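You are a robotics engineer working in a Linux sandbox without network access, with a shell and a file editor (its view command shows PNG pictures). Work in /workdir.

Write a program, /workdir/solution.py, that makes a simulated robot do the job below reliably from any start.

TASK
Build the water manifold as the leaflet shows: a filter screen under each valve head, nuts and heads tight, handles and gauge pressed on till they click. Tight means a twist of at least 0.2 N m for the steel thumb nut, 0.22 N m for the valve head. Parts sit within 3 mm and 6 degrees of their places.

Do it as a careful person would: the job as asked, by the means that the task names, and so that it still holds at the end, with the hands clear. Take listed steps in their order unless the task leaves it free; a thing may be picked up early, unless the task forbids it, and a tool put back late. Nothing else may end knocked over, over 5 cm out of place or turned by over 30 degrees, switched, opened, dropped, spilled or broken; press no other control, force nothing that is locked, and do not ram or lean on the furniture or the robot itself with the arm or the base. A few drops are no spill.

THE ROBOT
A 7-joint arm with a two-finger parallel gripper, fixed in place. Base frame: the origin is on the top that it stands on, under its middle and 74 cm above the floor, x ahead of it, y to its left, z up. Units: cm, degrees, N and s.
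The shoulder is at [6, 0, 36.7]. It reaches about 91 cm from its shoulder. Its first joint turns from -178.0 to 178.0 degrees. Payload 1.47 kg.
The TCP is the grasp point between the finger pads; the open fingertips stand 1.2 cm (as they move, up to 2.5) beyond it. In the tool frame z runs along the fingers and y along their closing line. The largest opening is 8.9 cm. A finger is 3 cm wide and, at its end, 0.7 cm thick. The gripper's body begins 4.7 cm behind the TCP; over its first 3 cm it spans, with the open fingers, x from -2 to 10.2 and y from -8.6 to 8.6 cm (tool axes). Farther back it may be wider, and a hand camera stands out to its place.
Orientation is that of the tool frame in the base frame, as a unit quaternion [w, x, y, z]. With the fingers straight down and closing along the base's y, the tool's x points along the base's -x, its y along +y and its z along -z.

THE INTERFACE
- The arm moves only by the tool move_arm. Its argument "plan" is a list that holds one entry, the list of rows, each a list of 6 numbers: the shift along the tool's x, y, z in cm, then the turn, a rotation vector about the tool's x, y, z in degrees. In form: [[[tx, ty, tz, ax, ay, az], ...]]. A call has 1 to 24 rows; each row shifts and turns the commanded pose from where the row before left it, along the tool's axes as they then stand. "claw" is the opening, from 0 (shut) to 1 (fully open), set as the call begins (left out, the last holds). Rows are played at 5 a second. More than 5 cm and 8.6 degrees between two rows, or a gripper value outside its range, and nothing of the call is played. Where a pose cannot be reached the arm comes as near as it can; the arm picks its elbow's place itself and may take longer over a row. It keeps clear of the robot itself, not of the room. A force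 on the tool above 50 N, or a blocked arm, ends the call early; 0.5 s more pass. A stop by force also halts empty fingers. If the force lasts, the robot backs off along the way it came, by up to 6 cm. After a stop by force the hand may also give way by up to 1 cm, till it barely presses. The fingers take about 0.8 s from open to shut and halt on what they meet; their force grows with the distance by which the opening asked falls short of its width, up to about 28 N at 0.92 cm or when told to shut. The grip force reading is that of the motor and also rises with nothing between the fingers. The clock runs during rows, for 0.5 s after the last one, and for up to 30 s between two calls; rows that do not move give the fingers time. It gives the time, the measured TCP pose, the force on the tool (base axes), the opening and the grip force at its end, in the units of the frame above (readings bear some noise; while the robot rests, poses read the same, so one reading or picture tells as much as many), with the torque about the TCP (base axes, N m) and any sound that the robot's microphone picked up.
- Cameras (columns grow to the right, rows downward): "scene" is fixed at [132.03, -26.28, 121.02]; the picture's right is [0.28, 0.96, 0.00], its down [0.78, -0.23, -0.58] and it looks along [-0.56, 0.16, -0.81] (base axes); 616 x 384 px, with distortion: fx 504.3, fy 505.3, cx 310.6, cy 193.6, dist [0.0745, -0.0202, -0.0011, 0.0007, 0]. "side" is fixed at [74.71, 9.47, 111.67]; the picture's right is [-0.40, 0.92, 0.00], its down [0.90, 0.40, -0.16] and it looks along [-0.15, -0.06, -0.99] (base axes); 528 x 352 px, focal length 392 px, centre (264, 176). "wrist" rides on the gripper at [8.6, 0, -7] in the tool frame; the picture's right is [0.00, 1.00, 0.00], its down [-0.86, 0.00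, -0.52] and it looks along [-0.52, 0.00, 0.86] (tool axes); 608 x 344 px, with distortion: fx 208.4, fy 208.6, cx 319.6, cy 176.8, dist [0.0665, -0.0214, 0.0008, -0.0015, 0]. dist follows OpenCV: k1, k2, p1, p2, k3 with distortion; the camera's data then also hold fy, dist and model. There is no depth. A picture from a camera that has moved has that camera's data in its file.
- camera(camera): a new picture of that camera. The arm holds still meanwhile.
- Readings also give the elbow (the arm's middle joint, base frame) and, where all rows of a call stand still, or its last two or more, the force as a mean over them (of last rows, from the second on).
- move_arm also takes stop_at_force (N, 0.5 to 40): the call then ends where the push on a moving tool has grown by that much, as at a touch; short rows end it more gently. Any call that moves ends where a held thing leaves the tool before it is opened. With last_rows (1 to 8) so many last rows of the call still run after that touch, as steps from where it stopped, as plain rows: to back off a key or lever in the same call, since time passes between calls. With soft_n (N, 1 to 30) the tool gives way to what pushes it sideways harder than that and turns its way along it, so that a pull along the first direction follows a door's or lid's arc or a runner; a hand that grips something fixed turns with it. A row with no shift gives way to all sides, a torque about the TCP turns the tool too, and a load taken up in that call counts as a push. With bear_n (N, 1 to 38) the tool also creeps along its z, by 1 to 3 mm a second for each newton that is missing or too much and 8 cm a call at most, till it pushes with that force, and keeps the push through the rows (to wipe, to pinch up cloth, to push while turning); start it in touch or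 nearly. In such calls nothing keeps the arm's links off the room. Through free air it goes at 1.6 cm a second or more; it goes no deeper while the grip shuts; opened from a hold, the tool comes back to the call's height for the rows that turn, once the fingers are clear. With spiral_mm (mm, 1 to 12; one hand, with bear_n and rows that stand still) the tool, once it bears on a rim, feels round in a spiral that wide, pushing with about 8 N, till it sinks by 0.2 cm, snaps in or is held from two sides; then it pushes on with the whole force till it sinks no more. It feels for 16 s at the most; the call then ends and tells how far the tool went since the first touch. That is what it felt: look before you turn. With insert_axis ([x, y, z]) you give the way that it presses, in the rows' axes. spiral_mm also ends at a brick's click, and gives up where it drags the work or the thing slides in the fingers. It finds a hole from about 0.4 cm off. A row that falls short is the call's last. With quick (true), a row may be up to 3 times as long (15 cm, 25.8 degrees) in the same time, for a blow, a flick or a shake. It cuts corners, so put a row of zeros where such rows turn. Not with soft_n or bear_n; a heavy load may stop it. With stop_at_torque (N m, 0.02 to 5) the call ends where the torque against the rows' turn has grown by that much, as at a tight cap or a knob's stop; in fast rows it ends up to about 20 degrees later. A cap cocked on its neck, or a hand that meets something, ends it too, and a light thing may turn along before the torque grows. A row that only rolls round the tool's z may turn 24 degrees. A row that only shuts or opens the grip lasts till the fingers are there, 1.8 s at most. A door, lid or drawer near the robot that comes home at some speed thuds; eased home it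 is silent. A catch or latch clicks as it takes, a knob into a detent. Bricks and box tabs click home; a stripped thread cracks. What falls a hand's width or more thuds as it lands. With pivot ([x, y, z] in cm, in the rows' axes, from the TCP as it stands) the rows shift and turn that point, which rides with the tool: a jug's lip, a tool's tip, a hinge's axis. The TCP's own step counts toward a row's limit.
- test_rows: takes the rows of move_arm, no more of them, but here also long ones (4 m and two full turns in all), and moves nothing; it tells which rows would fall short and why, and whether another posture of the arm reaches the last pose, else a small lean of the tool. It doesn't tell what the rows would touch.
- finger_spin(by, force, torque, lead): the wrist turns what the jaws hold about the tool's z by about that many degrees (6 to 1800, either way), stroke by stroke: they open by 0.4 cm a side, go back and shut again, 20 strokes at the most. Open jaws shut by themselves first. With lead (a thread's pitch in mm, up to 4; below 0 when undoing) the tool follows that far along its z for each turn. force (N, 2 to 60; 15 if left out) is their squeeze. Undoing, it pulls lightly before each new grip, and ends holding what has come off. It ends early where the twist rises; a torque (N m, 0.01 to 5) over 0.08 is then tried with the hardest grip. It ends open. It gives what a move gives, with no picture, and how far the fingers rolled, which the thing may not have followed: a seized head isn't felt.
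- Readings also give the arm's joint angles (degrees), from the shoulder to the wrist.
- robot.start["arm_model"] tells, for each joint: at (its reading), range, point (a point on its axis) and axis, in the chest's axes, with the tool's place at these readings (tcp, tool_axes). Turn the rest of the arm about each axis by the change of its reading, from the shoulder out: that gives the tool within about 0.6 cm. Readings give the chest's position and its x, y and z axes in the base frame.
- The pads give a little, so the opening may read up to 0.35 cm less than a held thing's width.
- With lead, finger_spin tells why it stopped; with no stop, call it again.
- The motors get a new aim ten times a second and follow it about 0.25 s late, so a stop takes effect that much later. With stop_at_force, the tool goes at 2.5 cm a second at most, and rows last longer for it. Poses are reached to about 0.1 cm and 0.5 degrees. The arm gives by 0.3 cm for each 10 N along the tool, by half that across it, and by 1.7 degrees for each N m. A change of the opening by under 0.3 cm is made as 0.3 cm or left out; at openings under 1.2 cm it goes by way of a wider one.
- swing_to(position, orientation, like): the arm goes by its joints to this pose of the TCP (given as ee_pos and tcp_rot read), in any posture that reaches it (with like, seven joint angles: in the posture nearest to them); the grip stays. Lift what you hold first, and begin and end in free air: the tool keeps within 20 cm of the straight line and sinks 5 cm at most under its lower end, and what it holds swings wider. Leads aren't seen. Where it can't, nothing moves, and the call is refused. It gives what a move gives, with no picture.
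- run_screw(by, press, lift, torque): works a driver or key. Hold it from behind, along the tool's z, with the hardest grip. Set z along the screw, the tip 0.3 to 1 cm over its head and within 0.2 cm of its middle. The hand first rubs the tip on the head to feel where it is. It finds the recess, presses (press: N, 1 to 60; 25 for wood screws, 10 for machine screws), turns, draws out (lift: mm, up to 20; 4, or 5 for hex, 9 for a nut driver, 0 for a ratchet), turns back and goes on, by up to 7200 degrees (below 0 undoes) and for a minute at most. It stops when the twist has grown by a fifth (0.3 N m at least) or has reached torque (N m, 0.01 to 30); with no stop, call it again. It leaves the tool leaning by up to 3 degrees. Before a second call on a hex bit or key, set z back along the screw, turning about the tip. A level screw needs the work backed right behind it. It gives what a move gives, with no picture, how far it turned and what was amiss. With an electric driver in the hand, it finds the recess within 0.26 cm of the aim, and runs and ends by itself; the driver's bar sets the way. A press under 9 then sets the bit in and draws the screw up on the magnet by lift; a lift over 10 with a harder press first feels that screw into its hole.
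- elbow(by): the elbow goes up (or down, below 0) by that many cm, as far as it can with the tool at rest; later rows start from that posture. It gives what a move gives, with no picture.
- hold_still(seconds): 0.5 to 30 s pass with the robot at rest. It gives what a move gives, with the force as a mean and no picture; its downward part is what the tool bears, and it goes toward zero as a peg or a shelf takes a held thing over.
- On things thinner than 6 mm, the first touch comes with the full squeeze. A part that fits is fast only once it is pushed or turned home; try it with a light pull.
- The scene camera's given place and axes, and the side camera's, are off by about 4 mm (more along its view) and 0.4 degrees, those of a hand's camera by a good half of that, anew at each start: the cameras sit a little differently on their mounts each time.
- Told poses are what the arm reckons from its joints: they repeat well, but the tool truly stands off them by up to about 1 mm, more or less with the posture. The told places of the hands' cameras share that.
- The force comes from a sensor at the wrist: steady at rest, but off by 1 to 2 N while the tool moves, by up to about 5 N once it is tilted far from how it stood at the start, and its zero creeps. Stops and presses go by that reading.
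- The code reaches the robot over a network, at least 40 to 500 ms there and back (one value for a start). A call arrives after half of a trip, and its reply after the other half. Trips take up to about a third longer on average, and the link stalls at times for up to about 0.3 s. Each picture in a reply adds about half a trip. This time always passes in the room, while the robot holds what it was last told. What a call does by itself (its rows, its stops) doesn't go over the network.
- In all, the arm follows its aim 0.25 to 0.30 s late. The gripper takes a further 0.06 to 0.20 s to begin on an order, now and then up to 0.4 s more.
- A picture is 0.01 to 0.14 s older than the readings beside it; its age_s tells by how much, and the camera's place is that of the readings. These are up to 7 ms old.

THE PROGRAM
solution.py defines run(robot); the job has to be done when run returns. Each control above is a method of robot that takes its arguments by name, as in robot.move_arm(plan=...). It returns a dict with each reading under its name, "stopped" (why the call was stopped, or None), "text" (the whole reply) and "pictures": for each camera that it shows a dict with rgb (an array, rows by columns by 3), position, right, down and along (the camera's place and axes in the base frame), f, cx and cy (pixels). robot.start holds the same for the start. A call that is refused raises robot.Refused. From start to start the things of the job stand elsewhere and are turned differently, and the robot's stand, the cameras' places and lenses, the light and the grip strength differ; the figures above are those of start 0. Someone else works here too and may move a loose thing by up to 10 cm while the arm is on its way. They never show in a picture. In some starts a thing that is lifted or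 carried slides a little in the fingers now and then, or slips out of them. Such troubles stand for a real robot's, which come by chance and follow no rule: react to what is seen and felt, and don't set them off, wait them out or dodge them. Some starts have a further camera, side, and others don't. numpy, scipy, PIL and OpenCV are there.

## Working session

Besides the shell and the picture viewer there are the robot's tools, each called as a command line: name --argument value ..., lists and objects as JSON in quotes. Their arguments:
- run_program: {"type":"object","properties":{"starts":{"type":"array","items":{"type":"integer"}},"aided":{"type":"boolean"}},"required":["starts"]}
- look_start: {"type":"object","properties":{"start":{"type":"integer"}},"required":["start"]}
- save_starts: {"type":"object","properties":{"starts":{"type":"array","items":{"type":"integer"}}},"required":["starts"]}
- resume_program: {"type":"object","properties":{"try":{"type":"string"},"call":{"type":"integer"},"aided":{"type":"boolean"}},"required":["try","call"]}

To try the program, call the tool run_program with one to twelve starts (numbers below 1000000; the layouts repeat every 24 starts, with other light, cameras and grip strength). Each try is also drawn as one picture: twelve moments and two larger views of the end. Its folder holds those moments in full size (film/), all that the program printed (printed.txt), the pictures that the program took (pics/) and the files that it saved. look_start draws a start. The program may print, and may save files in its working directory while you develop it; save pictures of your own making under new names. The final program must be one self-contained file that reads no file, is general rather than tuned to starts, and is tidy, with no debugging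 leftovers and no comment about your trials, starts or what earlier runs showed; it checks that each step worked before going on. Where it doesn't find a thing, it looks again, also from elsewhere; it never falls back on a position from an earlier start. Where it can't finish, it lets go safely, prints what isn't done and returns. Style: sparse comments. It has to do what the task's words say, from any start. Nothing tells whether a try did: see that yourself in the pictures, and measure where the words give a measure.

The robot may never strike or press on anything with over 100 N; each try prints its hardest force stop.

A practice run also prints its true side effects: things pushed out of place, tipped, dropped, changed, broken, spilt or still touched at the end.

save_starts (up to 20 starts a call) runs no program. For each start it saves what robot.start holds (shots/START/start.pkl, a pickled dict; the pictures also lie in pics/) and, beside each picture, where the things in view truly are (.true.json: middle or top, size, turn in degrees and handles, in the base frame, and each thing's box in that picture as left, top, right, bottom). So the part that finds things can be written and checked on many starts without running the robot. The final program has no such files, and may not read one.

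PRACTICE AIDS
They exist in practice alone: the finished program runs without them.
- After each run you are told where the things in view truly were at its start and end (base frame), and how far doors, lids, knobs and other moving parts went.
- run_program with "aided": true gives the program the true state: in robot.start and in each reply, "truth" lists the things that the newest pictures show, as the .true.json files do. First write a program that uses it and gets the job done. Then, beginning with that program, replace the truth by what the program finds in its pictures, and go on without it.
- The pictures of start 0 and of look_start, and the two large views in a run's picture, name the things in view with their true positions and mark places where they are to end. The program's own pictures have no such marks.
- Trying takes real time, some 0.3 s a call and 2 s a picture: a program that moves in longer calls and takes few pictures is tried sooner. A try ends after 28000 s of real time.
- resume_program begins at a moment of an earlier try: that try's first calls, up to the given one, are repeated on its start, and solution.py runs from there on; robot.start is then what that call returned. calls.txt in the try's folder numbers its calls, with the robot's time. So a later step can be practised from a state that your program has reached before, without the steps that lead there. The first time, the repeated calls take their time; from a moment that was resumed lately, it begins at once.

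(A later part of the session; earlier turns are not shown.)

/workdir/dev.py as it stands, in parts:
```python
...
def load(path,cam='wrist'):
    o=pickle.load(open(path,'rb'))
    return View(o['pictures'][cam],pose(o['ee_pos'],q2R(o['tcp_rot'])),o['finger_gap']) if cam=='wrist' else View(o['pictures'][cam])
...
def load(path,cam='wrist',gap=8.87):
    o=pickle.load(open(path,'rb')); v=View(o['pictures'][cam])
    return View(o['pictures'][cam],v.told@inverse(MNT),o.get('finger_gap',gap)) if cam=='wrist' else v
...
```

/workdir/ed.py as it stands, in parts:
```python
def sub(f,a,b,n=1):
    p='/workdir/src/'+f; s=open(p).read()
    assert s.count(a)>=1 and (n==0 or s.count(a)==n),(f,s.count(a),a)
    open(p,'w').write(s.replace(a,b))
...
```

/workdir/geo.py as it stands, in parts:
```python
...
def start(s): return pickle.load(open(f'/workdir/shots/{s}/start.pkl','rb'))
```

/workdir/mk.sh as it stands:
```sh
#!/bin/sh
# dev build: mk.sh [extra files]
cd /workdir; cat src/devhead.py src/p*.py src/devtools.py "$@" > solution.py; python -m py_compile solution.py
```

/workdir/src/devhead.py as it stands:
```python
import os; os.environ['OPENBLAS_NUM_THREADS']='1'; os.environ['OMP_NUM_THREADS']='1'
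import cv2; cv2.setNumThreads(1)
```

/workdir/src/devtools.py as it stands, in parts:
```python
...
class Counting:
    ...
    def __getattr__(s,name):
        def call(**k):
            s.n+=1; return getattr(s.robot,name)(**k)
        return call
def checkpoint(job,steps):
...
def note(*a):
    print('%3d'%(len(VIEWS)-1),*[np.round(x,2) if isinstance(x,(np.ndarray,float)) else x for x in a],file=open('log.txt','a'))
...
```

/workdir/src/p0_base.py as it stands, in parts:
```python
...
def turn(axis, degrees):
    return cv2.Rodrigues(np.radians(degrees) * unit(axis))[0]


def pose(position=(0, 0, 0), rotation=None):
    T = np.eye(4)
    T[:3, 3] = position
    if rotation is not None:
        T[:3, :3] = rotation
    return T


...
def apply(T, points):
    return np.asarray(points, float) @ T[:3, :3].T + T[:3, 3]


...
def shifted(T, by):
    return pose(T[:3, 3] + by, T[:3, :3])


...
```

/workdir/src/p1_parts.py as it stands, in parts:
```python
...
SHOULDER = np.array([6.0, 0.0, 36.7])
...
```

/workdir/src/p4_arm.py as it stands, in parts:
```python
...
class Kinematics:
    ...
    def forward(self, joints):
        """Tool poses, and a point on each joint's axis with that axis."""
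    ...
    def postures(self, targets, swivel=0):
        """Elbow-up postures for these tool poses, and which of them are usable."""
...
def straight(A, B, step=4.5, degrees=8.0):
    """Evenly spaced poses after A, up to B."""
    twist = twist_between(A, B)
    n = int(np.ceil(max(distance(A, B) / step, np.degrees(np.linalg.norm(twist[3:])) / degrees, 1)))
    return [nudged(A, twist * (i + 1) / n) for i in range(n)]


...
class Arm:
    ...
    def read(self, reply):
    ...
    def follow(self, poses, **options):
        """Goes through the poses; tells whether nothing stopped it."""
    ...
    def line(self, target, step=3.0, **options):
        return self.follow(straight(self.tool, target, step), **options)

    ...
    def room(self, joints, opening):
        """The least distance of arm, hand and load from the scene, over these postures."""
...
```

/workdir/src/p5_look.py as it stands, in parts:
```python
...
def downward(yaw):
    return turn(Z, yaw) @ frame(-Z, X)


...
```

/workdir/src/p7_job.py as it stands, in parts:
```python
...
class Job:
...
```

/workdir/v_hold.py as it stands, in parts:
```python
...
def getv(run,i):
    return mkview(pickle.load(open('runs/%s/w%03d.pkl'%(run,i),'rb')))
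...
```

```bash
cd /workdir && cat src/p2_fit.py src/p3_find.py src/p45_detect.py
```

```text
# ---------------------------------------------------------------- fitting shapes to pictures

def outline(view, shape, T, others=(), spacing=1.5):
    """Visible edge samples of a shape: local points, pixels and pixel normals."""
    edges, fraction = shape.visible_edges(apply(inverse(T), view.eye), spacing / view.scale(T[:3, 3]))
    local, tangent = shape.edge_points(edges, fraction)
    points = apply(T, local)
    pixels = view.project(points)
    run = view.project(apply(T, local + 0.05 * tangent)) - pixels
    keep = view.shows(pixels) & (np.linalg.norm(run, axis=1) > 0.012 * view.scale(T[:3, 3]))
    for other, place in others:
        back = inverse(place)
        keep &= ~other.hides(apply(back, view.eye), apply(back, points))
    outline.last = edges[keep], fraction[keep]  #DEV
    return local[keep], pixels[keep], unit(run[keep])[:, ::-1] * (1, -1)


def find_edges(view, pixels, normals, reach, faint=0.14):
    """The likeliest step in colour along each normal: where it lies and how clear it is."""
    steps = np.arange(-np.ceil(reach) - 1, np.ceil(reach) + 1.01, 0.5)
    line = pixels[:, None] + normals[:, None] * steps[:, None]
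    side = 0.7 * normals[:, None, ::-1] * (1, -1)
    left, right = sample(view.tones, line - side), sample(view.tones, line + side)
    slope = length((left + right)[:, 2:] - (left + right)[:, :-2]) / 2
    askew = length(left - right)[:, 2:-2]
    before, middle, after = slope[:, :-2], slope[:, 1:-1], slope[:, 2:]
    offset = steps[2:-2] + 0.25 * (before - after) / np.minimum(before - 2 * middle + after, -1e-6)
    clarity = middle ** 2 / (middle ** 2 + faint ** 2 + 2 * askew ** 2) * ((middle >= before) & (middle > after))
    best = np.argmax(clarity * middle ** 0.3 * np.exp(-np.minimum((offset / reach) ** 2, 30)), 1)
    rows = np.arange(len(best))
    return np.clip(offset[rows, best], -2 * reach, 2 * reach), clarity[rows, best]


def match_edges(view, shape, T, reach, others=()):
    local, pixels, normals = outline(view, shape, T, others)
    if not len(local):
        return local, pixels, normals, np.zeros(0)
    offset, clarity = find_edges(view, pixels, normals, reach)
    return local, pixels + normals * offset[:, None], normals, clarity


def edge_errors(view, T, marks):
    local, pixels, normals, _ = marks
    return np.sum((view.project(apply(T, local)) - pixels) * normals, 1)


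def robust_step(errors, x, weights, spread, slack):
    """Gauss-Newton steps on errors(x), with x held to about +-slack."""
    base = errors(x)
    J = np.column_stack([(errors(x + d) - base) / 1e-4 for d in 1e-4 * np.eye(len(x))])
    prior = np.diag((2.0 / np.asarray(slack, float)) ** 2)
    step = np.zeros(len(x))
    for _ in range(4):
        w = weights / (1 + ((base + J @ step) / spread) ** 2)
        step = -np.linalg.solve(J.T @ (J * w[:, None]) + prior, J.T @ (w * base) + prior @ x)
    return x + step


def fit(views, shape, place, slack, others=(), reaches=(4, 3, 2, 1.5, 1.2)):
    """The pose place(x) at which the shape's edges lie best on those in the views."""
    x = np.zeros(len(slack))
    for reach in reaches:
        marks = [match_edges(v, shape, place(x), reach, others) for v in views]

        def errors(trial):
            T = place(trial)
            return np.concatenate([edge_errors(v, T, m) for v, m in zip(views, marks)])

        x = robust_step(errors, x, np.concatenate([m[3] for m in marks]), 0.4 * reach, slack)
    return place(x)


def sliding(T):
    """Poses that differ from T by a level shift and a turn about the vertical."""
    return lambda x: nudged(T, np.array([x[0], x[1], 0, 0, 0, x[2]]))


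def refit(views, shape, T, others=(), cm=0.6, degrees=20, **options):
    slack = [cm] * 3 + [np.radians(degrees)] * 3
    return fit(views, shape, functools.partial(nudged, T), slack, others, **options)


def edge_support(view, shape, T, others=()):
    """For each visible edge sample, how clearly the picture has an edge there."""
    _, pixels, normals = outline(view, shape, T, others)
    if not len(pixels):
        return np.zeros(0)
    offset, clarity = find_edges(view, pixels, normals, 2)
    weighted = normals.T * clarity
    shift = np.linalg.solve(weighted @ normals + np.eye(2), weighted @ offset)
    offset, clarity = find_edges(view, pixels + shift, normals, 1.5, faint=0.07)
    return clarity * np.exp(-(offset / 0.8) ** 2)


def support(views, shape, T, others=()):
    """The share of the shape's outline that lies on edges in the views."""
    return float(np.concatenate([edge_support(v, shape, T, others) for v in views] + [[0]]).mean())


# ---------------------------------------------------------------- finding the bracket and the leaflet

def ramp(value, low, high):
    return np.clip((value - low) / (high - low), 0, 1)


def level_grid(xs, ys, z):
    return np.stack([*np.meshgrid(xs, ys), np.full((len(ys), len(xs)), z)], -1)


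def log_colours(view):
    return np.log(cv2.GaussianBlur(view.rgb.astype(np.float32), (0, 0), 0.6) + 8)


def spot_bracket(views):
    """The bracket's rough pose, from its red and blue stripes; None if they don't show."""
    xs, ys = np.arange(-30, 100, 0.5), np.arange(-85, 85, 0.5)
    grid = level_grid(xs, ys, 1.7)
    maps = []
    for view in views:
        pixels = view.project(grid)
        r, g, b = np.moveaxis(sample(log_colours(view), pixels), -1, 0) * view.shows(pixels)
        maps.append((ramp(r - g - np.abs(g - b), 0.15, 0.5), ramp(b - r, 0.2, 0.55)))
    best = (0.4, None)
    offsets = level_grid(*[np.arange(-14, 14.1, 0.5)] * 2, 0)
    for yaw in range(0, 360, 4):
        local = offsets @ turn(Z, yaw)
        stripes = [(np.abs(local[..., 0]) < 8.5) & (np.abs(local[..., 1] - y) < 1.2) for y in (BAR_Y, -BAR_Y)]
        plate = (np.abs(local[..., 0]) < 11) & (np.abs(local[..., 1]) < 8)
        kernels = [s / s.sum() - 1.5 * (plate & ~s) / (plate & ~s).sum() for s in stripes]
        score = np.zeros(grid.shape[:2])
        for colours in maps:
            red, blue = (np.maximum(cv2.filter2D(c, -1, k), 0) for c, k in zip(colours, kernels))
            score += red * blue
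        row, column = np.unravel_index(score.argmax(), score.shape)
        if score[row, column] > best[0]:
            best = (score[row, column], flat_pose(xs[column], ys[row], 0, yaw))
    return best[1]


def place_bracket(views, rough):
    starts = [rough @ pose((x, y, 0)) for x in np.arange(-2.4, 2.5, 0.8) for y in (-0.4, 0.4)]
    fits = [fit(views, BRACKET, sliding(T), [3, 3, 0.2], reaches=(8, 5, 3)) for T in starts]
    return max(fits, key=lambda T: support(views, BRACKET, T))


def calibrate(views, bracket):
    """The hand camera's error of mounting and the bracket's pose, fitted together."""
    def settle(x):
        error = nudged(np.eye(4), x[3:])
        for view in views:
            view.pose = view.told @ error
        return error, sliding(bracket)(x)

    x = np.zeros(9)
    for reach in (7, 5, 4, 3, 2, 1.5, 1.2, 1.2):
        marks = [match_edges(v, BRACKET, settle(x)[1], reach) for v in views]

        def errors(trial):
            T = settle(trial)[1]
            return np.concatenate([edge_errors(v, T, m) for v, m in zip(views, marks)])

        x = robust_step(errors, x, np.concatenate([m[3] for m in marks]), 0.4 * reach,
                        [3, 3, 0.2] + [0.5] * 3 + [0.012] * 3)
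    return settle(x)


def mat_colours(view, bench):
    """The picture's log colours relative to those of the mat."""
    colours = log_colours(view)
    spots = level_grid(np.arange(-41, 41.1, 1), np.arange(-17, 13.1, 1), MAT_TOP)
    pixels = view.project(apply(bench, spots))
    bare = view.shows(pixels) & ((np.abs(spots[..., 0]) > 15) | (np.abs(spots[..., 1]) > 11))
    return colours - np.median(sample(colours, pixels)[bare] if bare.sum() > 20 else colours.reshape(-1, 3), 0)


def find_leaflet(views, bench):
    """The pose of the leaflet's stand: a pale, printed board that rises from the wooden top."""
    slope = np.array([0, 15.1, 26.1])
    across = np.linspace(-19.5, 19.5, 9)
    board = [x * X + s * slope + 0.4 * Z for x in across for s in (0.03, 0.15, 0.4, 0.7, 0.95)]
    wood = [(x, -1.2, 0) for x in across] + [(x, y, 0) for x in (-22.5, 22.5) for y in (-1, 0, 1)]
    probes = np.array(board + wood)
    weights = np.r_[np.full(len(board), 1 / len(board)), np.full(len(wood), -1 / len(wood))]
    pale = [ramp(c[..., 2] - c[..., 0], 0.05, 0.2) * ramp(c[..., 1], -1.0, -0.6)
            for c in (mat_colours(v, bench) for v in views)]
    spots = level_grid(np.arange(-50, 50, 1.5), np.arange(0, 38, 1.0), 0).reshape(-1, 1, 3)
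    yaws = np.arange(-36, 37, 3)
    score = np.zeros((len(yaws), len(spots)))
    for (i, yaw), (view, image) in itertools.product(enumerate(yaws), zip(views, pale)):
        pixels = view.project(apply(bench, spots + probes @ turn(Z, yaw).T))
        score[i] += ((sample(image, pixels) - 0.5) * view.shows(pixels)) @ weights
    found = []
    for _ in range(8):
        i, j = np.unravel_index(score.argmax(), score.shape)
        score[np.ix_(np.abs(yaws - yaws[i]) < 5, np.linalg.norm(spots - spots[j], axis=2)[:, 0] < 2.5)] = -9
        T = bench @ flat_pose(*spots[j, 0], yaws[i])
        T = fit(views, LEAFLET, sliding(T), [5, 5, 0.2], reaches=(8, 6, 4, 3, 2, 1.5))
        found.append((sum(edge_support(v, LEAFLET, T).sum() / v.scale(T[:3, 3]) for v in views), T))
    return max(found, key=lambda f: f[0])[1]


# ---------------------------------------------------------------- finding the loose parts

LIKELY, SURE = 0.22, 0.48  # shares of an outline that lie on edges in the pictures
Match = collections.namedtuple("Match", "merit support kind pose")
NOTHING = Match(0, 0, None, None)
merit = operator.attrgetter("merit")
DOUBT = {"steel": 0.3, "white": 0.35, "brown": 0.3}


def paint_match(colours, paint):
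    """How well log colours, taken relative to the mat's, agree with a paint: 0 to 1."""
    r, g, b = np.moveaxis(colours, -1, 0)
    if paint == "red":
        return ramp(r - g - np.maximum(g - b, 0), 0.25, 0.5)
    if paint == "blue":
        return ramp(b - r, 0.6, 0.85)
    if paint == "brass":
        return ramp(g - b, 0.14, 0.3)
    if paint == "brown":
        return ramp(r - g, 0.09, 0.15) * ramp(g - r, -0.45, -0.3)
    if paint == "black":
        return ramp(-g, 0.5, 0.9) * ramp(b - g, -0.2, -0.05)
    if paint == "hole":
        return ramp(-g, 0.3, 0.9)
    pale = ramp(b - r, 0.1, 0.2) * ramp(r - b, -0.85, -0.6)
    if paint == "mesh":
        return ramp(0.3 * pale - g, 0.15, 0.5) * ramp(b - g, -0.2, -0.05)
    if paint == "steel":
        return np.maximum(pale, 0.6 * ramp(-g, 0.2, 0.7) * ramp(b - g, -0.2, -0.05)) * ramp(g, -1.6, -1.2)
    return pale * (ramp(g, -0.45, -0.2) if paint == "white" else ramp(g, -1.4, -1))


class Sighting:
    """A view, with those of its pixels set aside that known things explain."""

    def __init__(self, view, scene):
        self.view, self.colours = view, mat_colours(view, scene.bench)
        self.free = view.clear.copy()
        self.wooden = np.ones_like(self.free)
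        coarse = level_grid(np.arange(0.5, view.size[0], 2), np.arange(0.5, view.size[1], 2), 0)[..., :2]
        beneath = apply(inverse(scene.bench), view.on_level(coarse, 0))[:, 1].reshape(coarse.shape[:2])
        self.wooden[cv2.resize(beneath, view.size) < TABLE_EDGE + 0.25] = 0
        for shape, T in scene.furniture() + scene.bodies():
            self.explain(shape, T)

    def explain(self, shape, T):
        covered = np.zeros_like(self.free)
        for solid in shape.solids:
            self.view.fill(covered, apply(T, solid.corners), 1 if solid is BRACKET.solids[0] else 2)
        covered = cv2.dilate(covered, np.ones((5, 5), np.uint8))
        self.wooden[covered > 0] = 0
        self.free[covered > 1] = 0

    def evidence(self, points, paints):
        """For each paint: how well the pixels at these points match it, and whether they can tell."""
        pixels = self.view.project(points)
        colours, free, wooden = (sample(image, pixels) for image in (self.colours, self.free, self.wooden))
        return [(paint_match(colours, p), free if p in ("red", "blue", "brass", "hole") else free * wooden)
                for p in paints]

    def worth(self, point, radius):
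        """How much this view tells about a place."""
        pixels = self.view.project(point + level_grid(*[np.linspace(-0.6, 0.6, 5) * radius] * 2, 0))
        steep = unit(self.view.eye - point)[2]
        return sample(self.free, pixels).mean() * ramp(steep, 0.4, 0.7) / np.linalg.norm(self.view.eye - point)


def likely_spots(sightings, scene, kind):
    """Places where the kind's paint shows in most views, the likeliest first."""
    grid = apply(scene.bench, level_grid(np.arange(-70, 64, 0.5), np.arange(TABLE_EDGE - 1, 36, 0.5), 0))
    grid[..., 2] = scene.ground(grid)
    heat = 0
    for rise in (1.3, min(np.ptp(kind.shape.corners[:, 2]), 4)):
        total, weight = 0, 0.3
        for sighting in sightings:
            (match, telling), = sighting.evidence(grid + rise * Z, [kind.paint])
            share = telling * np.minimum(30 / np.linalg.norm(sighting.view.eye - grid, axis=2), 1.2) ** 4
            total, weight = total + share * match, weight + share
        heat = np.maximum(heat, (total / weight) ** 2)
    blur = min(kind.shape.radius, 5) * 0.7
    heat = ndimage.gaussian_filter(heat, blur) - 0.7 * ndimage.gaussian_filter(heat, 2.5 * blur)
    peaks = (heat == ndimage.maximum_filter(heat, int(3 * blur) | 1)) & (heat > 0.02)
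    return grid[peaks][np.argsort(-heat[peaks])]


class Patch:
    """The best views of one place, laid flat on a level through it, to match painted outlines against."""

    def __init__(self, sightings, kind, spot, span):
        self.shape, self.centre = kind.shape, spot + 1.2 * Z
        self.step = np.clip(self.shape.radius / 12, 0.14, 0.4)
        self.half = int((self.shape.radius + 2) / self.step)
        self.span = int(span / self.step)
        self.paints = list(dict.fromkeys(s.colour for s in self.shape.solids))
        marks = self.step * np.arange(-self.half - self.span, self.half + self.span + 1)
        worth = [s.worth(self.centre, self.shape.radius) for s in sightings]
        self.sightings = [sightings[i] for i in np.argsort(worth)[:-5:-1] if worth[i] > 0.3 * max(worth)]
        self.views, self.maps = [s.view for s in self.sightings], []
        doubts = [DOUBT.get(p, 0.5) for p in self.paints] + [0]
        for sighting in self.sightings:
            found = sighting.evidence(self.centre + level_grid(marks, marks, 0), self.paints + [kind.paint])
            layers = [(match - doubt) * telling for (match, telling), doubt in zip(found, doubts)]
            self.maps.append(np.float32(np.dstack(layers) * unit(sighting.view.eye - self.centre)[2]))

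    def template(self, eye, T):
        canvas = np.zeros((2 * self.half + 1, 2 * self.half + 1, len(self.paints) + 1), np.float32)
        layers = np.eye(canvas.shape[2])
        facing = np.sign((eye - T[:3, 3]) @ T[:3, 2])
        hulls = []
        for solid in sorted(self.shape.solids, key=lambda s: (s.corners[:, 2] * facing).max()):
            rays = apply(T, solid.corners) - eye
            flat = (eye + rays * (self.centre[2] - eye[2]) / rays[:, 2:] - T[:3, 3])[:, :2]
            hulls.append((cv2.convexHull(np.int32((flat / self.step + self.half) * 8 + 0.5)), solid.colour))
        cv2.polylines(canvas, [h for h, _ in hulls], True, -0.5 * layers[-1], 5, shift=3)
        for hull, paint in hulls:
            cv2.fillConvexPoly(canvas, hull, layers[self.paints.index(paint)] * (1 + 3 * (paint == "hole")), shift=3)
        return canvas

    def scores(self, T):
        """The area that the pose explains, less the area that speaks against it, for each level shift."""
        total = sum(cv2.matchTemplate(m, self.template(v.eye, T), cv2.TM_CCORR) for v, m in zip(self.views, self.maps))
        return total * self.step ** 2 / len(self.views)

    def best_shift(self, T):
        _, score, _, cell = cv2.minMaxLoc(self.scores(T))
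        return score, shifted(T, np.r_[(np.array(cell) - self.span) * self.step, 0])

    def score(self, T):
        cell = (T[:2, 3] - self.centre[:2]) / self.step + self.span
        return sample(self.scores(T), cell[None, None]).item()


def holes_shown(sightings, shape, T):
    """Above 0 where the holes that should be in sight look dark, below 0 where they don't."""
    holes = np.array([s.corners.mean(0) for s in shape.solids if s.colour == "hole"]).reshape(-1, 3)
    total = 0
    for sighting in sightings if len(holes) else ():
        eye = apply(inverse(T), sighting.view.eye)
        (dark, telling), = sighting.evidence(apply(T, holes)[None], ["hole"])
        total += np.sum((dark - 0.4) * telling * ~shape.hides(eye, holes)) * ramp(abs(unit(eye)[2]), 0.3, 0.6)
    return np.clip(total / len(sightings), -0.4, 0.4)


def recognise(sightings, scene, kind, spot, guesses=()):
    """The likeliest pose of a part of this kind near a spot."""
    shape = kind.shape
    for span in ([shape.radius, 1.6] if kind.long else [shape.radius]):
        patch = Patch(sightings, kind, spot, span)
        if not patch.views:
            return NOTHING
        levels = np.unique(scene.ground(spot + level_grid(*[np.linspace(-1, 1, 3) * min(shape.radius + 0.5, 4)] * 2, 0)))
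        trials = [patch.best_shift(pose((*spot[:2], level - (shape.corners @ R[2]).min()), R))
                  for R in kind.rests for level in levels]
        trials.sort(key=lambda t: -t[0])
        spot = np.r_[trials[0][1][:2, 3], spot[2]]
    others = scene.near(spot, shape.radius + 3)

    def rated(T, odds):
        edges = support(patch.views, shape, T, others)
        afloat = scene.gap(apply(T, shape.cloud))
        odds *= np.exp(2 * holes_shown(patch.sightings, shape, T)) / (1 + (afloat / 0.6) ** 2)
        return Match(odds * patch.score(T) * edges ** 3, edges, kind, T)

    def settled(T):
        level = fit(patch.views, shape, functools.partial(nudged, T), [0.6, 0.6, 0.2, 1e-3, 1e-3, 0.4], others,
                    reaches=(3, 2, 1.5))
        free = refit(patch.views, shape, level, others, reaches=(2.5, 1.5, 1.2))
        return max(rated(level, 1.25), rated(free, 1), key=merit)

    best, begun = max([NOTHING, *map(settled, guesses)], key=merit), []
    for score, T in trials:
        alike = [S for S in begun if np.allclose(S[2], T[2], atol=0.01)]
        sure = best.support > SURE
        if score <= 0.3 * trials[0][0] or len(begun) >= (5 if sure or best.support < LIKELY else 12):
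            break
        if len(alike) < (2 if sure else 8) and all(angle(T[:3, 2], S[:3, 2]) > 30 for S in alike):
            begun.append(T)
            best = max(best, settled(T), key=merit)
    tilt = 8 if kind.long else 18
    for axis, degrees in ((Y, tilt), (Y, -tilt), (X, tilt), (X, -tilt), (Z, 1.4 * tilt)):
        if best.support > LIKELY and (best.support < SURE or len(levels) > 1):
            best = max(best, settled(best.pose @ pose(rotation=turn(axis, degrees))), key=merit)
    return best


def find_missing(views, scene, families=FAMILIES, least=LIKELY, tries=8):
    """Adds to the scene those parts that it lacks and the views show."""
    families = [f for f in families if any(len(scene.of(k)) < k.count for k in f)]
    sightings = [Sighting(v, scene) for v in views if families]
    for family in families:
        tried = {}
        while wanted := [k for k in family if len(scene.of(k)) < k.count]:
            best = NOTHING
            for spot in likely_spots(sightings, scene, wanted[0])[:tries]:
                if tuple(spot) not in tried:
                    tried[tuple(spot)] = [recognise(sightings, scene, k, spot) for k in wanted]
                best = max(best, *(m for m in tried[tuple(spot)] if m.kind in wanted), NOTHING, key=merit)
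                if best.support > SURE:
                    break
            if best.support < least:
                break
            scene.things.append(Thing(best.kind, best.pose))
            scene.things[-1].info = best.merit, best.support, []  #DEV
            for sighting in sightings:
                sighting.explain(best.kind.shape, best.pose)
            tried = {s: m for s, m in tried.items() if length(s - best.pose[:3, 3]) > 3 * best.kind.shape.radius}
```

```bash
cd /workdir && cat lg.sh dev.py v_hold.py ed.py; grep -l blocked runs/018*/log.txt; grep -h -c blocked runs/018*/log.txt; grep -n blocked runs/018_start4/log.txt | head -3; grep -n -i blocked runs/018*/calls.txt | head; ls runs/018_start4 | head -50 | tr '\n' ' '
```

```text
#!/bin/sh
# lg.sh run from to : log of steps from..to
awk -v a=$2 -v b=${3:-$2} '/== step/{s=$4} s>=a && s<=b' runs/$1/log.txt | sed 's/  */ /g; s/stopped in row/row/' | cut -c1-170
exec(open("/workdir/src/devhead.py").read())
import pickle,glob,sys
for f in sorted(glob.glob('/workdir/src/p*.py')): exec(compile(open(f).read(),f,'exec'))
def q2R(q): return Rotation.from_quat([q[1],q[2],q[3],q[0]]).as_matrix()
def load(path,cam='wrist'):
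    o=pickle.load(open(path,'rb'))
    return View(o['pictures'][cam],pose(o['ee_pos'],q2R(o['tcp_rot'])),o['finger_gap']) if cam=='wrist' else View(o['pictures'][cam])
def crop(v,items,centre=None,half=None,out=450,col=(0,255,0),img=None,grid=False):
    img=v.rgb if img is None else img
    if centre is None:
        uv=np.vstack([v.project(apply(T,s.corners)) for s,T in items]); centre=(uv.min(0)+uv.max(0))/2; half=half or (uv.max(0)-uv.min(0)).max()/2+8
    k=out/(2*half); M=np.array([[k,0,out/2-k*centre[0]],[0,k,out/2-k*centre[1]]])
    im=cv2.warpAffine(np.ascontiguousarray(img[:,:,::-1]),M,(out,out),flags=cv2.INTER_CUBIC)
    for s,T in items:
        e,f=s.visible_edges(apply(inverse(T),v.eye),4/k/v.scale(T[:3,3]))
        for u in v.project(apply(T,s.edge_points(e,f)[0])):
            u=M@[*u,1]
            if 0<=u[0]<out-1 and 0<=u[1]<out-1: im[int(round(u[1])),int(round(u[0]))]=col
    return im
def sheet(ims,cols,name='/workdir/tmp/a.png'):
    ims=list(ims)
    while len(ims)%cols: ims.append(np.zeros_like(ims[0]))
    cv2.imwrite(name,np.vstack([np.hstack(ims[i:i+cols]) for i in range(0,len(ims),cols)]))
def ortho(v,T,xr,yr,k=40,grid=1):
    xs=np.arange(xr[0],xr[1],1/k); ys=np.arange(yr[1],yr[0],-1/k); G=np.stack([*np.meshgrid(xs,ys),np.zeros((len(ys),len(xs)))],-1)
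    uv=v.project(apply(T,G)).astype(np.float32); im=cv2.remap(np.ascontiguousarray(v.rgb[:,:,::-1]),uv[...,0],uv[...,1],cv2.INTER_CUBIC)
    for x in np.arange(np.ceil(xr[0]/grid)*grid,xr[1],grid):
        cv2.putText(im,'%g'%x,(int((x-xr[0])*k)-6,12),0,.4,(0,255,0),1)
        for y in np.arange(np.ceil(yr[0]/grid)*grid,yr[1],grid): cv2.drawMarker(im,(int(round((x-xr[0])*k)),int(round((yr[1]-y)*k))),(0,255,0),0,5)
    for y in np.arange(np.ceil(yr[0]/grid)*grid,yr[1],grid): cv2.putText(im,'%g'%y,(0,int((yr[1]-y)*k)+4),0,.4,(0,255,0),1)
    return im
MNT=pose((8.55,0,-7.03),frame((-0.5166,0,0.8562),Y))
def load(path,cam='wrist',gap=8.87):
    o=pickle.load(open(path,'rb')); v=View(o['pictures'][cam])
    return View(o['pictures'][cam],v.told@inverse(MNT),o.get('finger_gap',gap)) if cam=='wrist' else v
import os
def mkview(d,err=None):
    T=d['told']; v=View(dict(rgb=d['rgb'] if 'rgb' in d else cv2.imdecode(d['png'],1),position=T[:3,3],right=T[:3,0],down=T[:3,1],along=T[:3,2],f=d['focal'][0],fy=d['focal'][1],cx=d['centre'][0],cy=d['centre'][1],dist=d['dist']),d['tool'],d['gap'])
    v.pose=d['pose'] if err is None else v.told@err; v.d=d
    return v
def loadrun(path):
    ds=[pickle.load(open(f,'rb')) for f in sorted(glob.glob(path+'/w*.pkl'))]
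    err=inverse(ds[-1]['told'])@ds[-1]['pose']
    return [mkview(d,err) for d in ds]
def label(im,t):
    im=np.ascontiguousarray(im); cv2.putText(im,str(t),(3,14),0,.5,(0,0,0),3); cv2.putText(im,str(t),(3,14),0,.5,(0,255,255),1); return im
def best(V,p,n=4,r=1.5):
    c=[]; p=np.array(p,float)
    for v in V:
        u=v.project(p); m=r*v.scale(p)
        if (p-v.eye)@v.pose[:3,2]>0 and all(v.shows(u+np.array(d)) for d in((0,0),(m,0),(-m,0),(0,m),(0,-m))): c.append((-v.scale(p),len(c),v))
    return [x[2] for x in sorted(c)[:n]]
from dev import *
K={k.name:k for f in FAMILIES for k in f}
def getv(run,i):
    return mkview(pickle.load(open('runs/%s/w%03d.pkl'%(run,i),'rb')))
if __name__=='__main__':
  ims=[]
  for i in eval(sys.argv[2]):
    v=getv(sys.argv[1],i); d=v.d; im=np.ascontiguousarray(v.rgb[:,:,::-1])
    for j,(n,T,f) in enumerate(d['things']):
        held=d['load'] and d['load'][0]==j
        if held: T=v.tool@d['load'][1]
        if (T[:3,3]-v.eye)@v.pose[:3,2]>5 and (held or len(sys.argv)>3):
          for u in outline(v,K[n].shape,T,spacing=3)[1]: im[int(round(u[1])),int(round(u[0]))]=(0,255,0) if held else (255,0,255)
    ims.append(label(im,i))
  if os.path.exists('tmp/a.png'): os.remove('tmp/a.png')
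  sheet(ims,2 if len(ims)<5 else 3)
def sub(f,a,b,n=1):
    p='/workdir/src/'+f; s=open(p).read()
    assert s.count(a)>=1 and (n==0 or s.count(a)==n),(f,s.count(a),a)
    open(p,'w').write(s.replace(a,b))
def between(f,a,b,new):
    p='/workdir/src/'+f; s=open(p).read(); i=s.index(a); j=s.index(b,i+1)
    open(p,'w').write(s[:i]+new+s[j:])
runs/018_start4/log.txt
runs/018_start7/log.txt
0
0
0
0
0
0
0
1
0
2
0
0
183: 82     TROUBLE the arm didn't get to its place t 814.4 B [-21.81  15.51  36.34] F [0.7, 0.1, 0.4] gap 8.88 stopped in row 5: the arm was blocked (upper arm on something outside)
calls.txt ck00.pkl ck01.pkl ck02.pkl ck03.pkl ck04.pkl ck05.pkl ck06.pkl ck07.pkl ck08.pkl ck09.pkl ck10.pkl film film.png log.txt pics printed.txt solution.py w000.pkl w001.pkl w002.pkl w003.pkl w004.pkl w005.pkl w006.pkl w007.pkl w008.pkl w009.pkl w010.pkl w011.pkl w012.pkl w013.pkl w014.pkl w015.pkl w016.pkl w017.pkl w018.pkl w019.pkl w020.pkl w021.pkl w022.pkl w023.pkl w024.pkl w025.pkl w026.pkl w027.pkl w028.pkl w029.pkl w030.pkl w031.pkl 
```

```bash
cd /workdir && for s in 1 4 5 7 8 9 11 14 15 21 22 23; do echo "## $s"; grep -E "TROUBLE|END" runs/018_start$s/log.txt | cut -c1-170 | head -8; done
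```

```text
## 1
 15     TROUBLE the hot bar isn't where it was t 95.4 B [-29.18  10.2    9.4 ] F [-0.2, -0.3, -0.1] gap 4.99 
 18     TROUBLE the fingers don't get round the hot bar t 118.0 B [-30.09   6.7    5.11] F [-1.2, -1.8, 1.0] gap 4.19 stopped in row 5: touch
 21     TROUBLE the fingers don't get round the hot bar t 138.3 B [-30.16   6.73   5.11] F [-0.9, -0.4, 0.5] gap 4.24 stopped in row 4: touch
 24     TROUBLE the fingers don't get round the hot bar t 158.7 B [-30.04   6.81   5.06] F [-1.1, -0.4, 1.4] gap 4.16 stopped in row 5: touch
 27     TROUBLE the fingers don't get round the hot bar t 179.2 B [-30.06   6.76   5.08] F [-1.1, -0.2, 1.0] gap 4.16 stopped in row 4: touch
 30     TROUBLE the fingers don't get round the hot bar t 199.3 B [-30.05   6.67   5.18] F [-1.2, -0.9, 1.2] gap 4.19 stopped in row 4: touch
 33     TROUBLE the fingers don't get round the hot bar t 219.7 B [-30.06   6.64   5.1 ] F [-1.8, -0.8, 1.5] gap 4.24 stopped in row 5: touch
 36     TROUBLE the fingers don't get round the hot bar t 239.9 B [-30.01   6.65   5.18] F [-0.9, -1.9, 1.2] gap 4.24 stopped in row 5: touch
## 4
 82     TROUBLE the arm didn't get to its place t 814.4 B [-21.81  15.51  36.34] F [0.7, 0.1, 0.4] gap 8.88 stopped in row 5: the arm was blocked (upper arm on something 
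 82     TROUBLE the valve head can't be looked at t 823.3 B [-21.82  15.51  36.33] F [0.7, 0.3, 0.4] gap 8.88 
 82     TROUBLE the valve head can't be looked at t 827.2 B [-21.83  15.52  36.32] F [0.5, 0.2, 0.4] gap 8.88 
 82     TROUBLE the valve head can't be looked at t 831.8 B [-21.83  15.52  36.32] F [0.6, 0.2, 0.6] gap 8.88 
 82     TROUBLE the valve head can't be looked at t 836.0 B [-21.83  15.52  36.32] F [0.6, 0.1, 0.4] gap 8.88 
 82     TROUBLE the valve head can't be looked at t 840.0 B [-21.83  15.52  36.32] F [0.6, 0.2, 0.5] gap 8.88 
 82     TROUBLE the valve head can't be looked at t 844.1 B [-21.83  15.52  36.33] F [0.6, 0.2, 0.6] gap 8.88 
 82     TROUBLE the valve head can't be looked at t 848.6 B [-21.83  15.52  36.33] F [0.4, 0.2, 0.5] gap 8.88 
## 5
 32     TROUBLE the clamp bar can't be gripped where it lies t 214.7 B [-37.9   -8.63  12.8 ] F [0.2, -0.3, 0.1] gap 8.88 
 34     TROUBLE the clamp bar can't be gripped where it lies t 225.7 B [-37.9   -8.52  12.83] F [0.1, -0.2, 0.0] gap 8.88 
 36     TROUBLE the clamp bar can't be gripped where it lies t 236.9 B [-37.89  -8.49  12.85] F [0.1, -0.2, -0.2] gap 8.88 
 38     TROUBLE the clamp bar can't be gripped where it lies t 248.2 B [-37.95  -8.52  12.73] F [-0.2, -0.5, 0.2] gap 8.88 
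 40     TROUBLE the clamp bar can't be gripped where it lies t 259.7 B [-37.85  -8.55  12.83] F [0.1, -0.3, 0.0] gap 8.88 
 42     TROUBLE the clamp bar can't be gripped where it lies t 271.1 B [-37.97  -8.53  12.84] F [0.0, -0.4, -0.3] gap 8.88 
 44     TROUBLE the clamp bar can't be gripped where it lies t 281.7 B [-36.5  -15.67  14.04] F [-0.2, -0.2, -0.3] gap 8.88 
 46     TROUBLE the clamp bar can't be gripped where it lies t 291.5 B [-42.95  -8.79  13.27] F [0.2, -0.3, 0.0] gap 8.88 
## 7
 58     TROUBLE the arm didn't get to its place t 706.0 B [16.97  3.05  9.95] F [-0.2, 0.4, -0.1] gap 8.89 
 80     TROUBLE the valve head slipped out of the fingers t 881.0 B [-20.99   0.49   9.62] F [-0.3, 0.6, -0.2] gap 0.0 stopped in row 21: the held thing left the tool
 85     TROUBLE the valve head can't be looked at t 919.7 B [22.2  -5.51  9.28] F [-0.8, 0.5, -0.5] gap 5.04 
 85     TROUBLE the valve head can't be looked at t 925.9 B [22.22 -5.51 16.07] F [-0.6, 0.4, -0.1] gap 5.04 
 90     TROUBLE something lies where the part was to be put down t 967.8 B [33.83 -5.52  6.02] F [-0.4, 0.9, -1.5] gap 3.61 
 97     TROUBLE something lies where the part was to be put down t 1033.3 B [33.79 -5.41  6.2 ] F [-0.8, 0.8, -1.2] gap 3.61 
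200     END 0 left t 2087.1 B [-0.09 -4.4  26.9 ] F [-0.4, 1.4, -0.7] gap 2.55 
## 8
167     TROUBLE the arm didn't get to its place t 1697.0 B [ 12.13 -10.59  10.09] F [0.5, -0.9, -0.7] gap 8.88 
174     END 0 left t 1750.5 B [-0.05 -4.36 26.61] F [0.5, -0.8, -0.5] gap 2.56 
## 9
 96     TROUBLE the valve head slipped out of the fingers t 978.7 B [31.4  -5.7   9.49] F [-0.3, -0.3, 1.6] gap 0.0 stopped in row 4: the held thing left the tool
171     END 0 left t 1740.0 B [-0.08 -4.29 25.8 ] F [-0.4, 0.9, -0.2] gap 2.59 
## 11
 15     TROUBLE the hot bar isn't where it was t 80.0 B [-28.96   9.93   9.33] F [-0.3, -0.6, 0.2] gap 4.99 
160     END 0 left t 1637.1 B [ 0.04 -4.35 26.38] F [0.4, 0.3, -0.3] gap 2.55 
## 14
172     END 0 left t 1714.1 B [ 0.   -4.39 26.35] F [0.5, 0.1, 0.2] gap 2.59 
## 15
114     TROUBLE the valve head slipped out of the fingers t 1251.0 B [-21.84   6.96   9.33] F [-0.5, -0.6, 0.5] gap 0.0 
180     END 0 left t 1737.3 B [-0.02 -4.17 26.02] F [-0.5, 0.2, 0.3] gap 2.64 
## 21
112     TROUBLE the valve head slipped out of the fingers t 1239.7 B [28.98 -6.89  9.24] F [-0.2, -1.0, 0.3] gap 0.0 
171     END 0 left t 1870.8 B [-0.05 -4.29 26.33] F [-0.3, -1.3, 0.0] gap 2.57 
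## 22
162     END 0 left t 1608.7 B [ 0.03 -4.33 26.34] F [0.2, -0.4, -0.1] gap 2.55 
## 23
157     END 0 left t 1633.0 B [ 0.   -4.38 26.57] F [0.3, 0.6, 0.8] gap 2.64 
```

```bash
cd /workdir && grep -n blocked runs/018_start7/log.txt | cut -c1-260; sed -n 176,184p runs/018_start4/log.txt | cut -c1-200; grep -n -E " (79[0-9]|80[0-9]|81[0-9]|82[0-4])\.[0-9]" runs/018_start4/calls.txt | cut -c1-220 | head -30
```

```text
177: 79     lower 3.51 [-0.03 -0.  ] t 860.9 B [ 7.89 11.72  7.85] F [-0.9, 0.6, 0.0] gap 6.01 stopped in row 3: the arm was blocked (forearm on something outside)
178: 79     lower 1.54 [-0.01  0.1 ] t 863.0 B [ 7.96 11.64  5.88] F [-0.4, 0.5, -0.1] gap 6.01 stopped in row 4: the arm was blocked
 80     lower -0.76 [0.01 0.02] t 798.5 B [-5.44 -4.39  9.55] F [0.3, -0.1, -0.1] gap 1.47 
 80     released t 800.2 B [-5.45 -4.4   9.56] F [0.2, -0.2, -0.1] gap 2.97 
 81    align [-0.08  0.04 -0.02] 0.59
 81    confirm 0.63 [-0.01 -0.07  6.7 ] -0.52 screen [-0.01  0.03  0.02] tilt 0/0
 81 == step 10 valve head (5.5, 4.4) call 239 t 801.9 wall 1243 cpu 89 mem 235 things 20
 82    inspect valve head 1 0.54 0.46 valve head e head [ 0.07 -0.02  0.1 ] tilt 90/90
 82   plan 11.45 0.0 tilt 30.0 open 6.0 at [-1.07 11.86  2.7 ] 90.0
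 82     TROUBLE the arm didn't get to its place t 814.4 B [-21.81  15.51  36.34] F [0.7, 0.1, 0.4] gap 8.88 stopped in row 5: the arm was blocked (upper arm on something outside)
 82     TROUBLE the valve head can't be looked at t 823.3 B [-21.82  15.51  36.33] F [0.7, 0.3, 0.4] gap 8.88 
234:234 792.9 s move_arm
235:235 793.2 s camera
236:236 798.5 s move_arm
237:237 800.2 s move_arm
238:238 801.9 s move_arm
239:239 802.1 s camera
240:240 805.7 s move_arm
241:241 805.9 s camera
242:242 812.8 s move_arm
243:243 814.4 s move_arm
244:244 823.3 s move_arm
```

```bash
cd /workdir && ls runs/018_start4/film; python - <<'E'
from v_hold import *
for i in (80,81,82):
    d=getv('018_start4',i).d; print(i,d['t'],d['joints'],np.round(d['tool'][:3,3],1))
print(d['leaflet'].round(2),d['bracket'].round(2))
print(apply(d['bracket'],[-21.8,15.5,36.3]))
E
```

```text
00_0s.png
01_26s.png
02_42s.png
03_99s.png
04_132s.png
05_161s.png
06_208s.png
07_252s.png
08_423s.png
09_568s.png
10_700s.png
11_863s.png
80 792.9 [ -6.2  14.8   8.9 130.8  -3.6  34.7   2.5] [51.8  2.3 15.2]
81 801.9 [ -5.5  15.6   8.5 131.1  -4.4  33.4   3.5] [51.8  2.5 14.6]
82 805.7 [-103.3   22.4   66.4  160.3 -103.4   10.1   61.9] [35.8 -6.9 10. ]
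[[ -0.81  -0.59   0.    35.37]
 [  0.59  -0.81   0.   -15.52]
 [  0.     0.     1.     0.  ]
 [  0.     0.     0.     1.  ]] [[-0.74 -0.67  0.   44.8 ]
 [ 0.67 -0.74  0.    2.83]
 [ 0.    0.    1.    0.  ]
 [ 0.    0.    0.    1.  ]]
[ 50.55332303 -23.29671652  36.3       ]
```

View /workdir/runs/018_start4/film/11_863s.png

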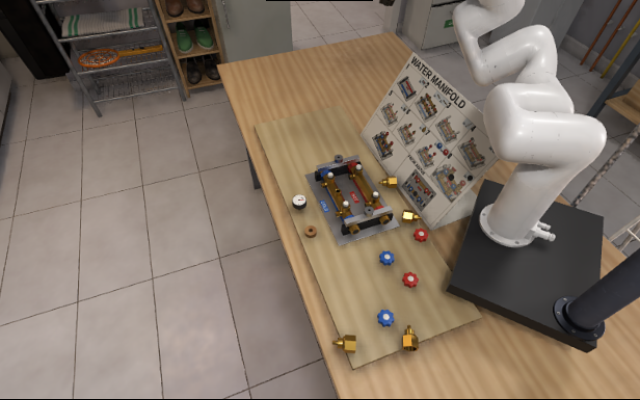

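```bash
cd /workdir && python - <<'E'
from v_hold import *
import glob
for r in sorted(glob.glob('runs/01[78]_*')):
    run=r[5:]; out=[]
    for f in sorted(glob.glob(r+'/w*.pkl')):
        d=pickle.load(open(f,'rb')); out.append(d['joints'])
    J=np.array(out); bad=np.flatnonzero(np.abs(J[:,2])>30)
    print(run,len(J),'j3 pct',np.percentile(J[:,2],[0,10,50,90,100]).round(),'bad',bad[:30])
E
```

```text
017_start0 161 j3 pct [-51. -31.  -4.  19.  37.] bad [  2   5  43  50  51  73  74  80  81  82  88  92  93  99 100 103 108 115
 151 152]
017_start10 158 j3 pct [-36. -16.   6.  23.  39.] bad [29 30 64 79]
017_start3 173 j3 pct [-41. -23.  -1.  28.  37.] bad [ 12  69  70  71  72 103 117 125 131 148 152 153 162]
017_start6 159 j3 pct [-48. -30.   0.  26.  54.] bad [ 20  27  28  35  36  37  44  51  52  60  61  74  75  78  79  82  83  84
 114 115 146 149 154 155 156 157 158]
018_start1 43 j3 pct [-27. -25.  -3.  14.  34.] bad [5 6]
018_start11 161 j3 pct [-49. -24.  -1.  24.  39.] bad [  0   1   5   6  20  21  32  33  38  39  60 100 107 116 117 149 150]
018_start14 173 j3 pct [-67. -32.  -2.  16.  68.] bad [  3  41  44  48  58  65  86  87  88  89  90  94 101 102 109 110 111 112
 113 121 122 123 142 143 144 159]
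018_start15 181 j3 pct [-46. -25.   1.  26.  85.] bad [ 30  35  36  37  43  50  69  70  86  91  92 105 119 120 131 145 151 152
 160 161 163]
018_start21 172 j3 pct [-59. -23.  -1.  26.  55.] bad [  4  15  16  17  18  43  44  48  49  60  61  62  73  92  93  95 100 104
 105 107 117 120 121 122]
018_start22 163 j3 pct [-60. -24.  -0.  18.  34.] bad [  2  42  78  79  80  90 114 149 150]
018_start23 158 j3 pct [-47. -32.  -7.  12.  45.] bad [ 23  24  29  30  35  36  43  54  55  85  94  95  97 109 113 114 115 116
 127 128 129 134 135 156]
018_start4 83 j3 pct [-39. -25.  -2.  24.  66.] bad [ 0  1 15 16 35 36 45 50 57 79 82]
018_start5 51 j3 pct [-24. -10.   2.  17.  38.] bad [ 3 20]
018_start7 201 j3 pct [-53. -25.   0.  30. 121.] bad [  2  39  42  53  54  57  67  68  69  70  78  79  80  83  84  85  86  87
  95  96 110 119 120 138 139 190 196 197 198 199]
018_start8 175 j3 pct [-70. -32.  -5.  20.  35.] bad [ 14  15  16  17  18  23  24  35  36  37  51  52  59  60  87  88  97 106
 119 123 124 169 170 171 172 173 174]
018_start9 172 j3 pct [-46. -28.  -1.  24.  90.] bad [  3   5   6  20  30  43  55  56  66  67  76  77  89  90  91 106 107 108
 110 135 138 139 140 148 149 150 159]
```

```bash
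cd /workdir
python - <<'E'
from ed import *
sub('devtools.py',"""            s.n+=1; return getattr(s.robot,name)(**k)
""","""            s.n+=1; r=getattr(s.robot,name)(**k)
            pickle.dump((s.n,name,k,{a:b for a,b in r.items() if a not in('pictures','truth')}),open('trace.pkl','ab'))
            return r
""")
E
cat > e8.py <<'E'

def run(robot):
    robot = Counting(robot)
    job=Job(robot); arm,sc=job.arm,job.scene
    c=pickle.load(open('/workdir/runs/018_start4/ck00.pkl','rb'))
    sc.bench,sc.bracket,sc.leaflet=c['bench'],c['bracket'],c['leaflet']
    pickle.dump({k:v for k,v in robot.start.items() if k!='pictures'},open('start.pkl','wb'))
    arm.line(shifted(arm.tool, max(0, 45 - arm.tool[2, 3]) * Z), 4.5)
    rng=np.random.default_rng(1)
    for i in range(26):
        while True:
            b=rng.uniform(10,70); T=pose(SHOULDER*(1,1,0)+turn(Z,b)@(rng.uniform(35,70),0,rng.uniform(22,34)),turn(turn(Z,rng.uniform(0,360))@X,rng.uniform(0,40))@downward(rng.uniform(0,360)))
            q,ok=arm.kin.postures(T)
            if ok[0] and arm.room(q[0],8.8)>6: break
        path=np.linspace(arm.joints,q[0],int(np.abs(arm.joints-q[0]).max()/6)+2)
        poses=[arm.tool]
        for P in arm.kin.forward(path)[0][1:]: poses+=straight(poses[-1],P)
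        for k in range(1,len(poses),8): arm.follow(poses[k:k+8])
        e0=arm.reply['elbow']; j0=arm.joints; t0=arm.reply['t']
        r=arm.read(robot.elbow(by=30))
        note(i,q[0].round(),j0.round(),arm.joints.round(),e0,r['elbow'],arm.kin.forward(q[0])[1][0,3],r['t']-t0,r['stopped'])
        if i<2: note(r['text']); note(robot.test_rows(plan=[[[0,0,-3,0,0,0],[5,0,0,0,0,0]]])['text'])
E
./mk.sh e8.py
```

```text
(no output)
```

run_program --starts '[4]' --aided true

```text
start 4: the program ran to its end; ended at 217 s after 109 calls; force stops 0; side effects: none; picture: runs/019_start4/film.png
truly, at the start (base frame, cm): manifold bracket middle [45.2, 3.2, 4.5], turned 138.0 degrees; hot water bar middle [60.3, -23.7, 3.4], turned 138.0 degrees; cold water bar middle [67.6, -20.3, 3.4], turned 135.0 degrees; clamp bar middle [74.2, -15.4, 1.9], turned -132.0 degrees; clamp bar middle [81.6, -13.7, 1.9], turned -164.0 degrees; filter screen middle [27.7, 26.2, 2.5], turned 135.0 degrees; filter screen middle [31.7, 13.8, 2.5], turned -121.0 degrees; filter screen middle [36.8, 20.4, 2.5], turned -151.0 degrees; filter screen middle [16.9, 24.4, 2.5], turned -55.0 degrees; steel thumb nut middle [65.3, 11.4, 1.2], turned -52.0 degrees; steel thumb nut middle [65.4, -0.8, 2.1], turned -43.0 degrees; valve head middle [29.3, 41.0, 2.8], turned 113.0 degrees; valve head middle [27.2, 2.1, 2.8], turned -73.0 degrees; valve head middle [37.7, -6.7, 2.8], turned 122.0 degrees; valve head middle [17.4, 33.2, 2.8], turned 21.0 degrees; red valve handle middle [23.3, 6.4, 2.1], turned 154.0 degrees
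truly, at the end (base frame, cm): manifold bracket middle [45.2, 3.2, 4.5], turned 138.0 degrees; hot water bar middle [60.3, -23.7, 3.4], turned 138.0 degrees; cold water bar middle [67.6, -20.3, 3.4], turned 135.0 degrees; clamp bar middle [74.2, -15.4, 1.9], turned -132.0 degrees; clamp bar middle [81.6, -13.7, 1.9], turned -164.0 degrees; filter screen middle [27.7, 26.2, 2.5], turned 135.0 degrees; filter screen middle [31.7, 13.8, 2.5], turned -121.0 degrees; filter screen middle [36.8, 20.4, 2.5], turned -151.0 degrees; filter screen middle [16.9, 24.4, 2.5], turned -55.0 degrees; steel thumb nut middle [65.3, 11.4, 1.2], turned -52.0 degrees; steel thumb nut middle [65.4, -0.8, 2.1], turned -43.0 degrees; valve head middle [29.3, 41.0, 2.8], turned 113.0 degrees; valve head middle [27.2, 2.1, 2.8], turned -73.0 degrees; valve head middle [37.7, -6.7, 2.8], turned 122.0 degrees; valve head middle [17.4, 33.2, 2.8], turned 21.0 degrees; red valve handle middle [23.3, 6.4, 2.1], turned 154.0 degrees
```

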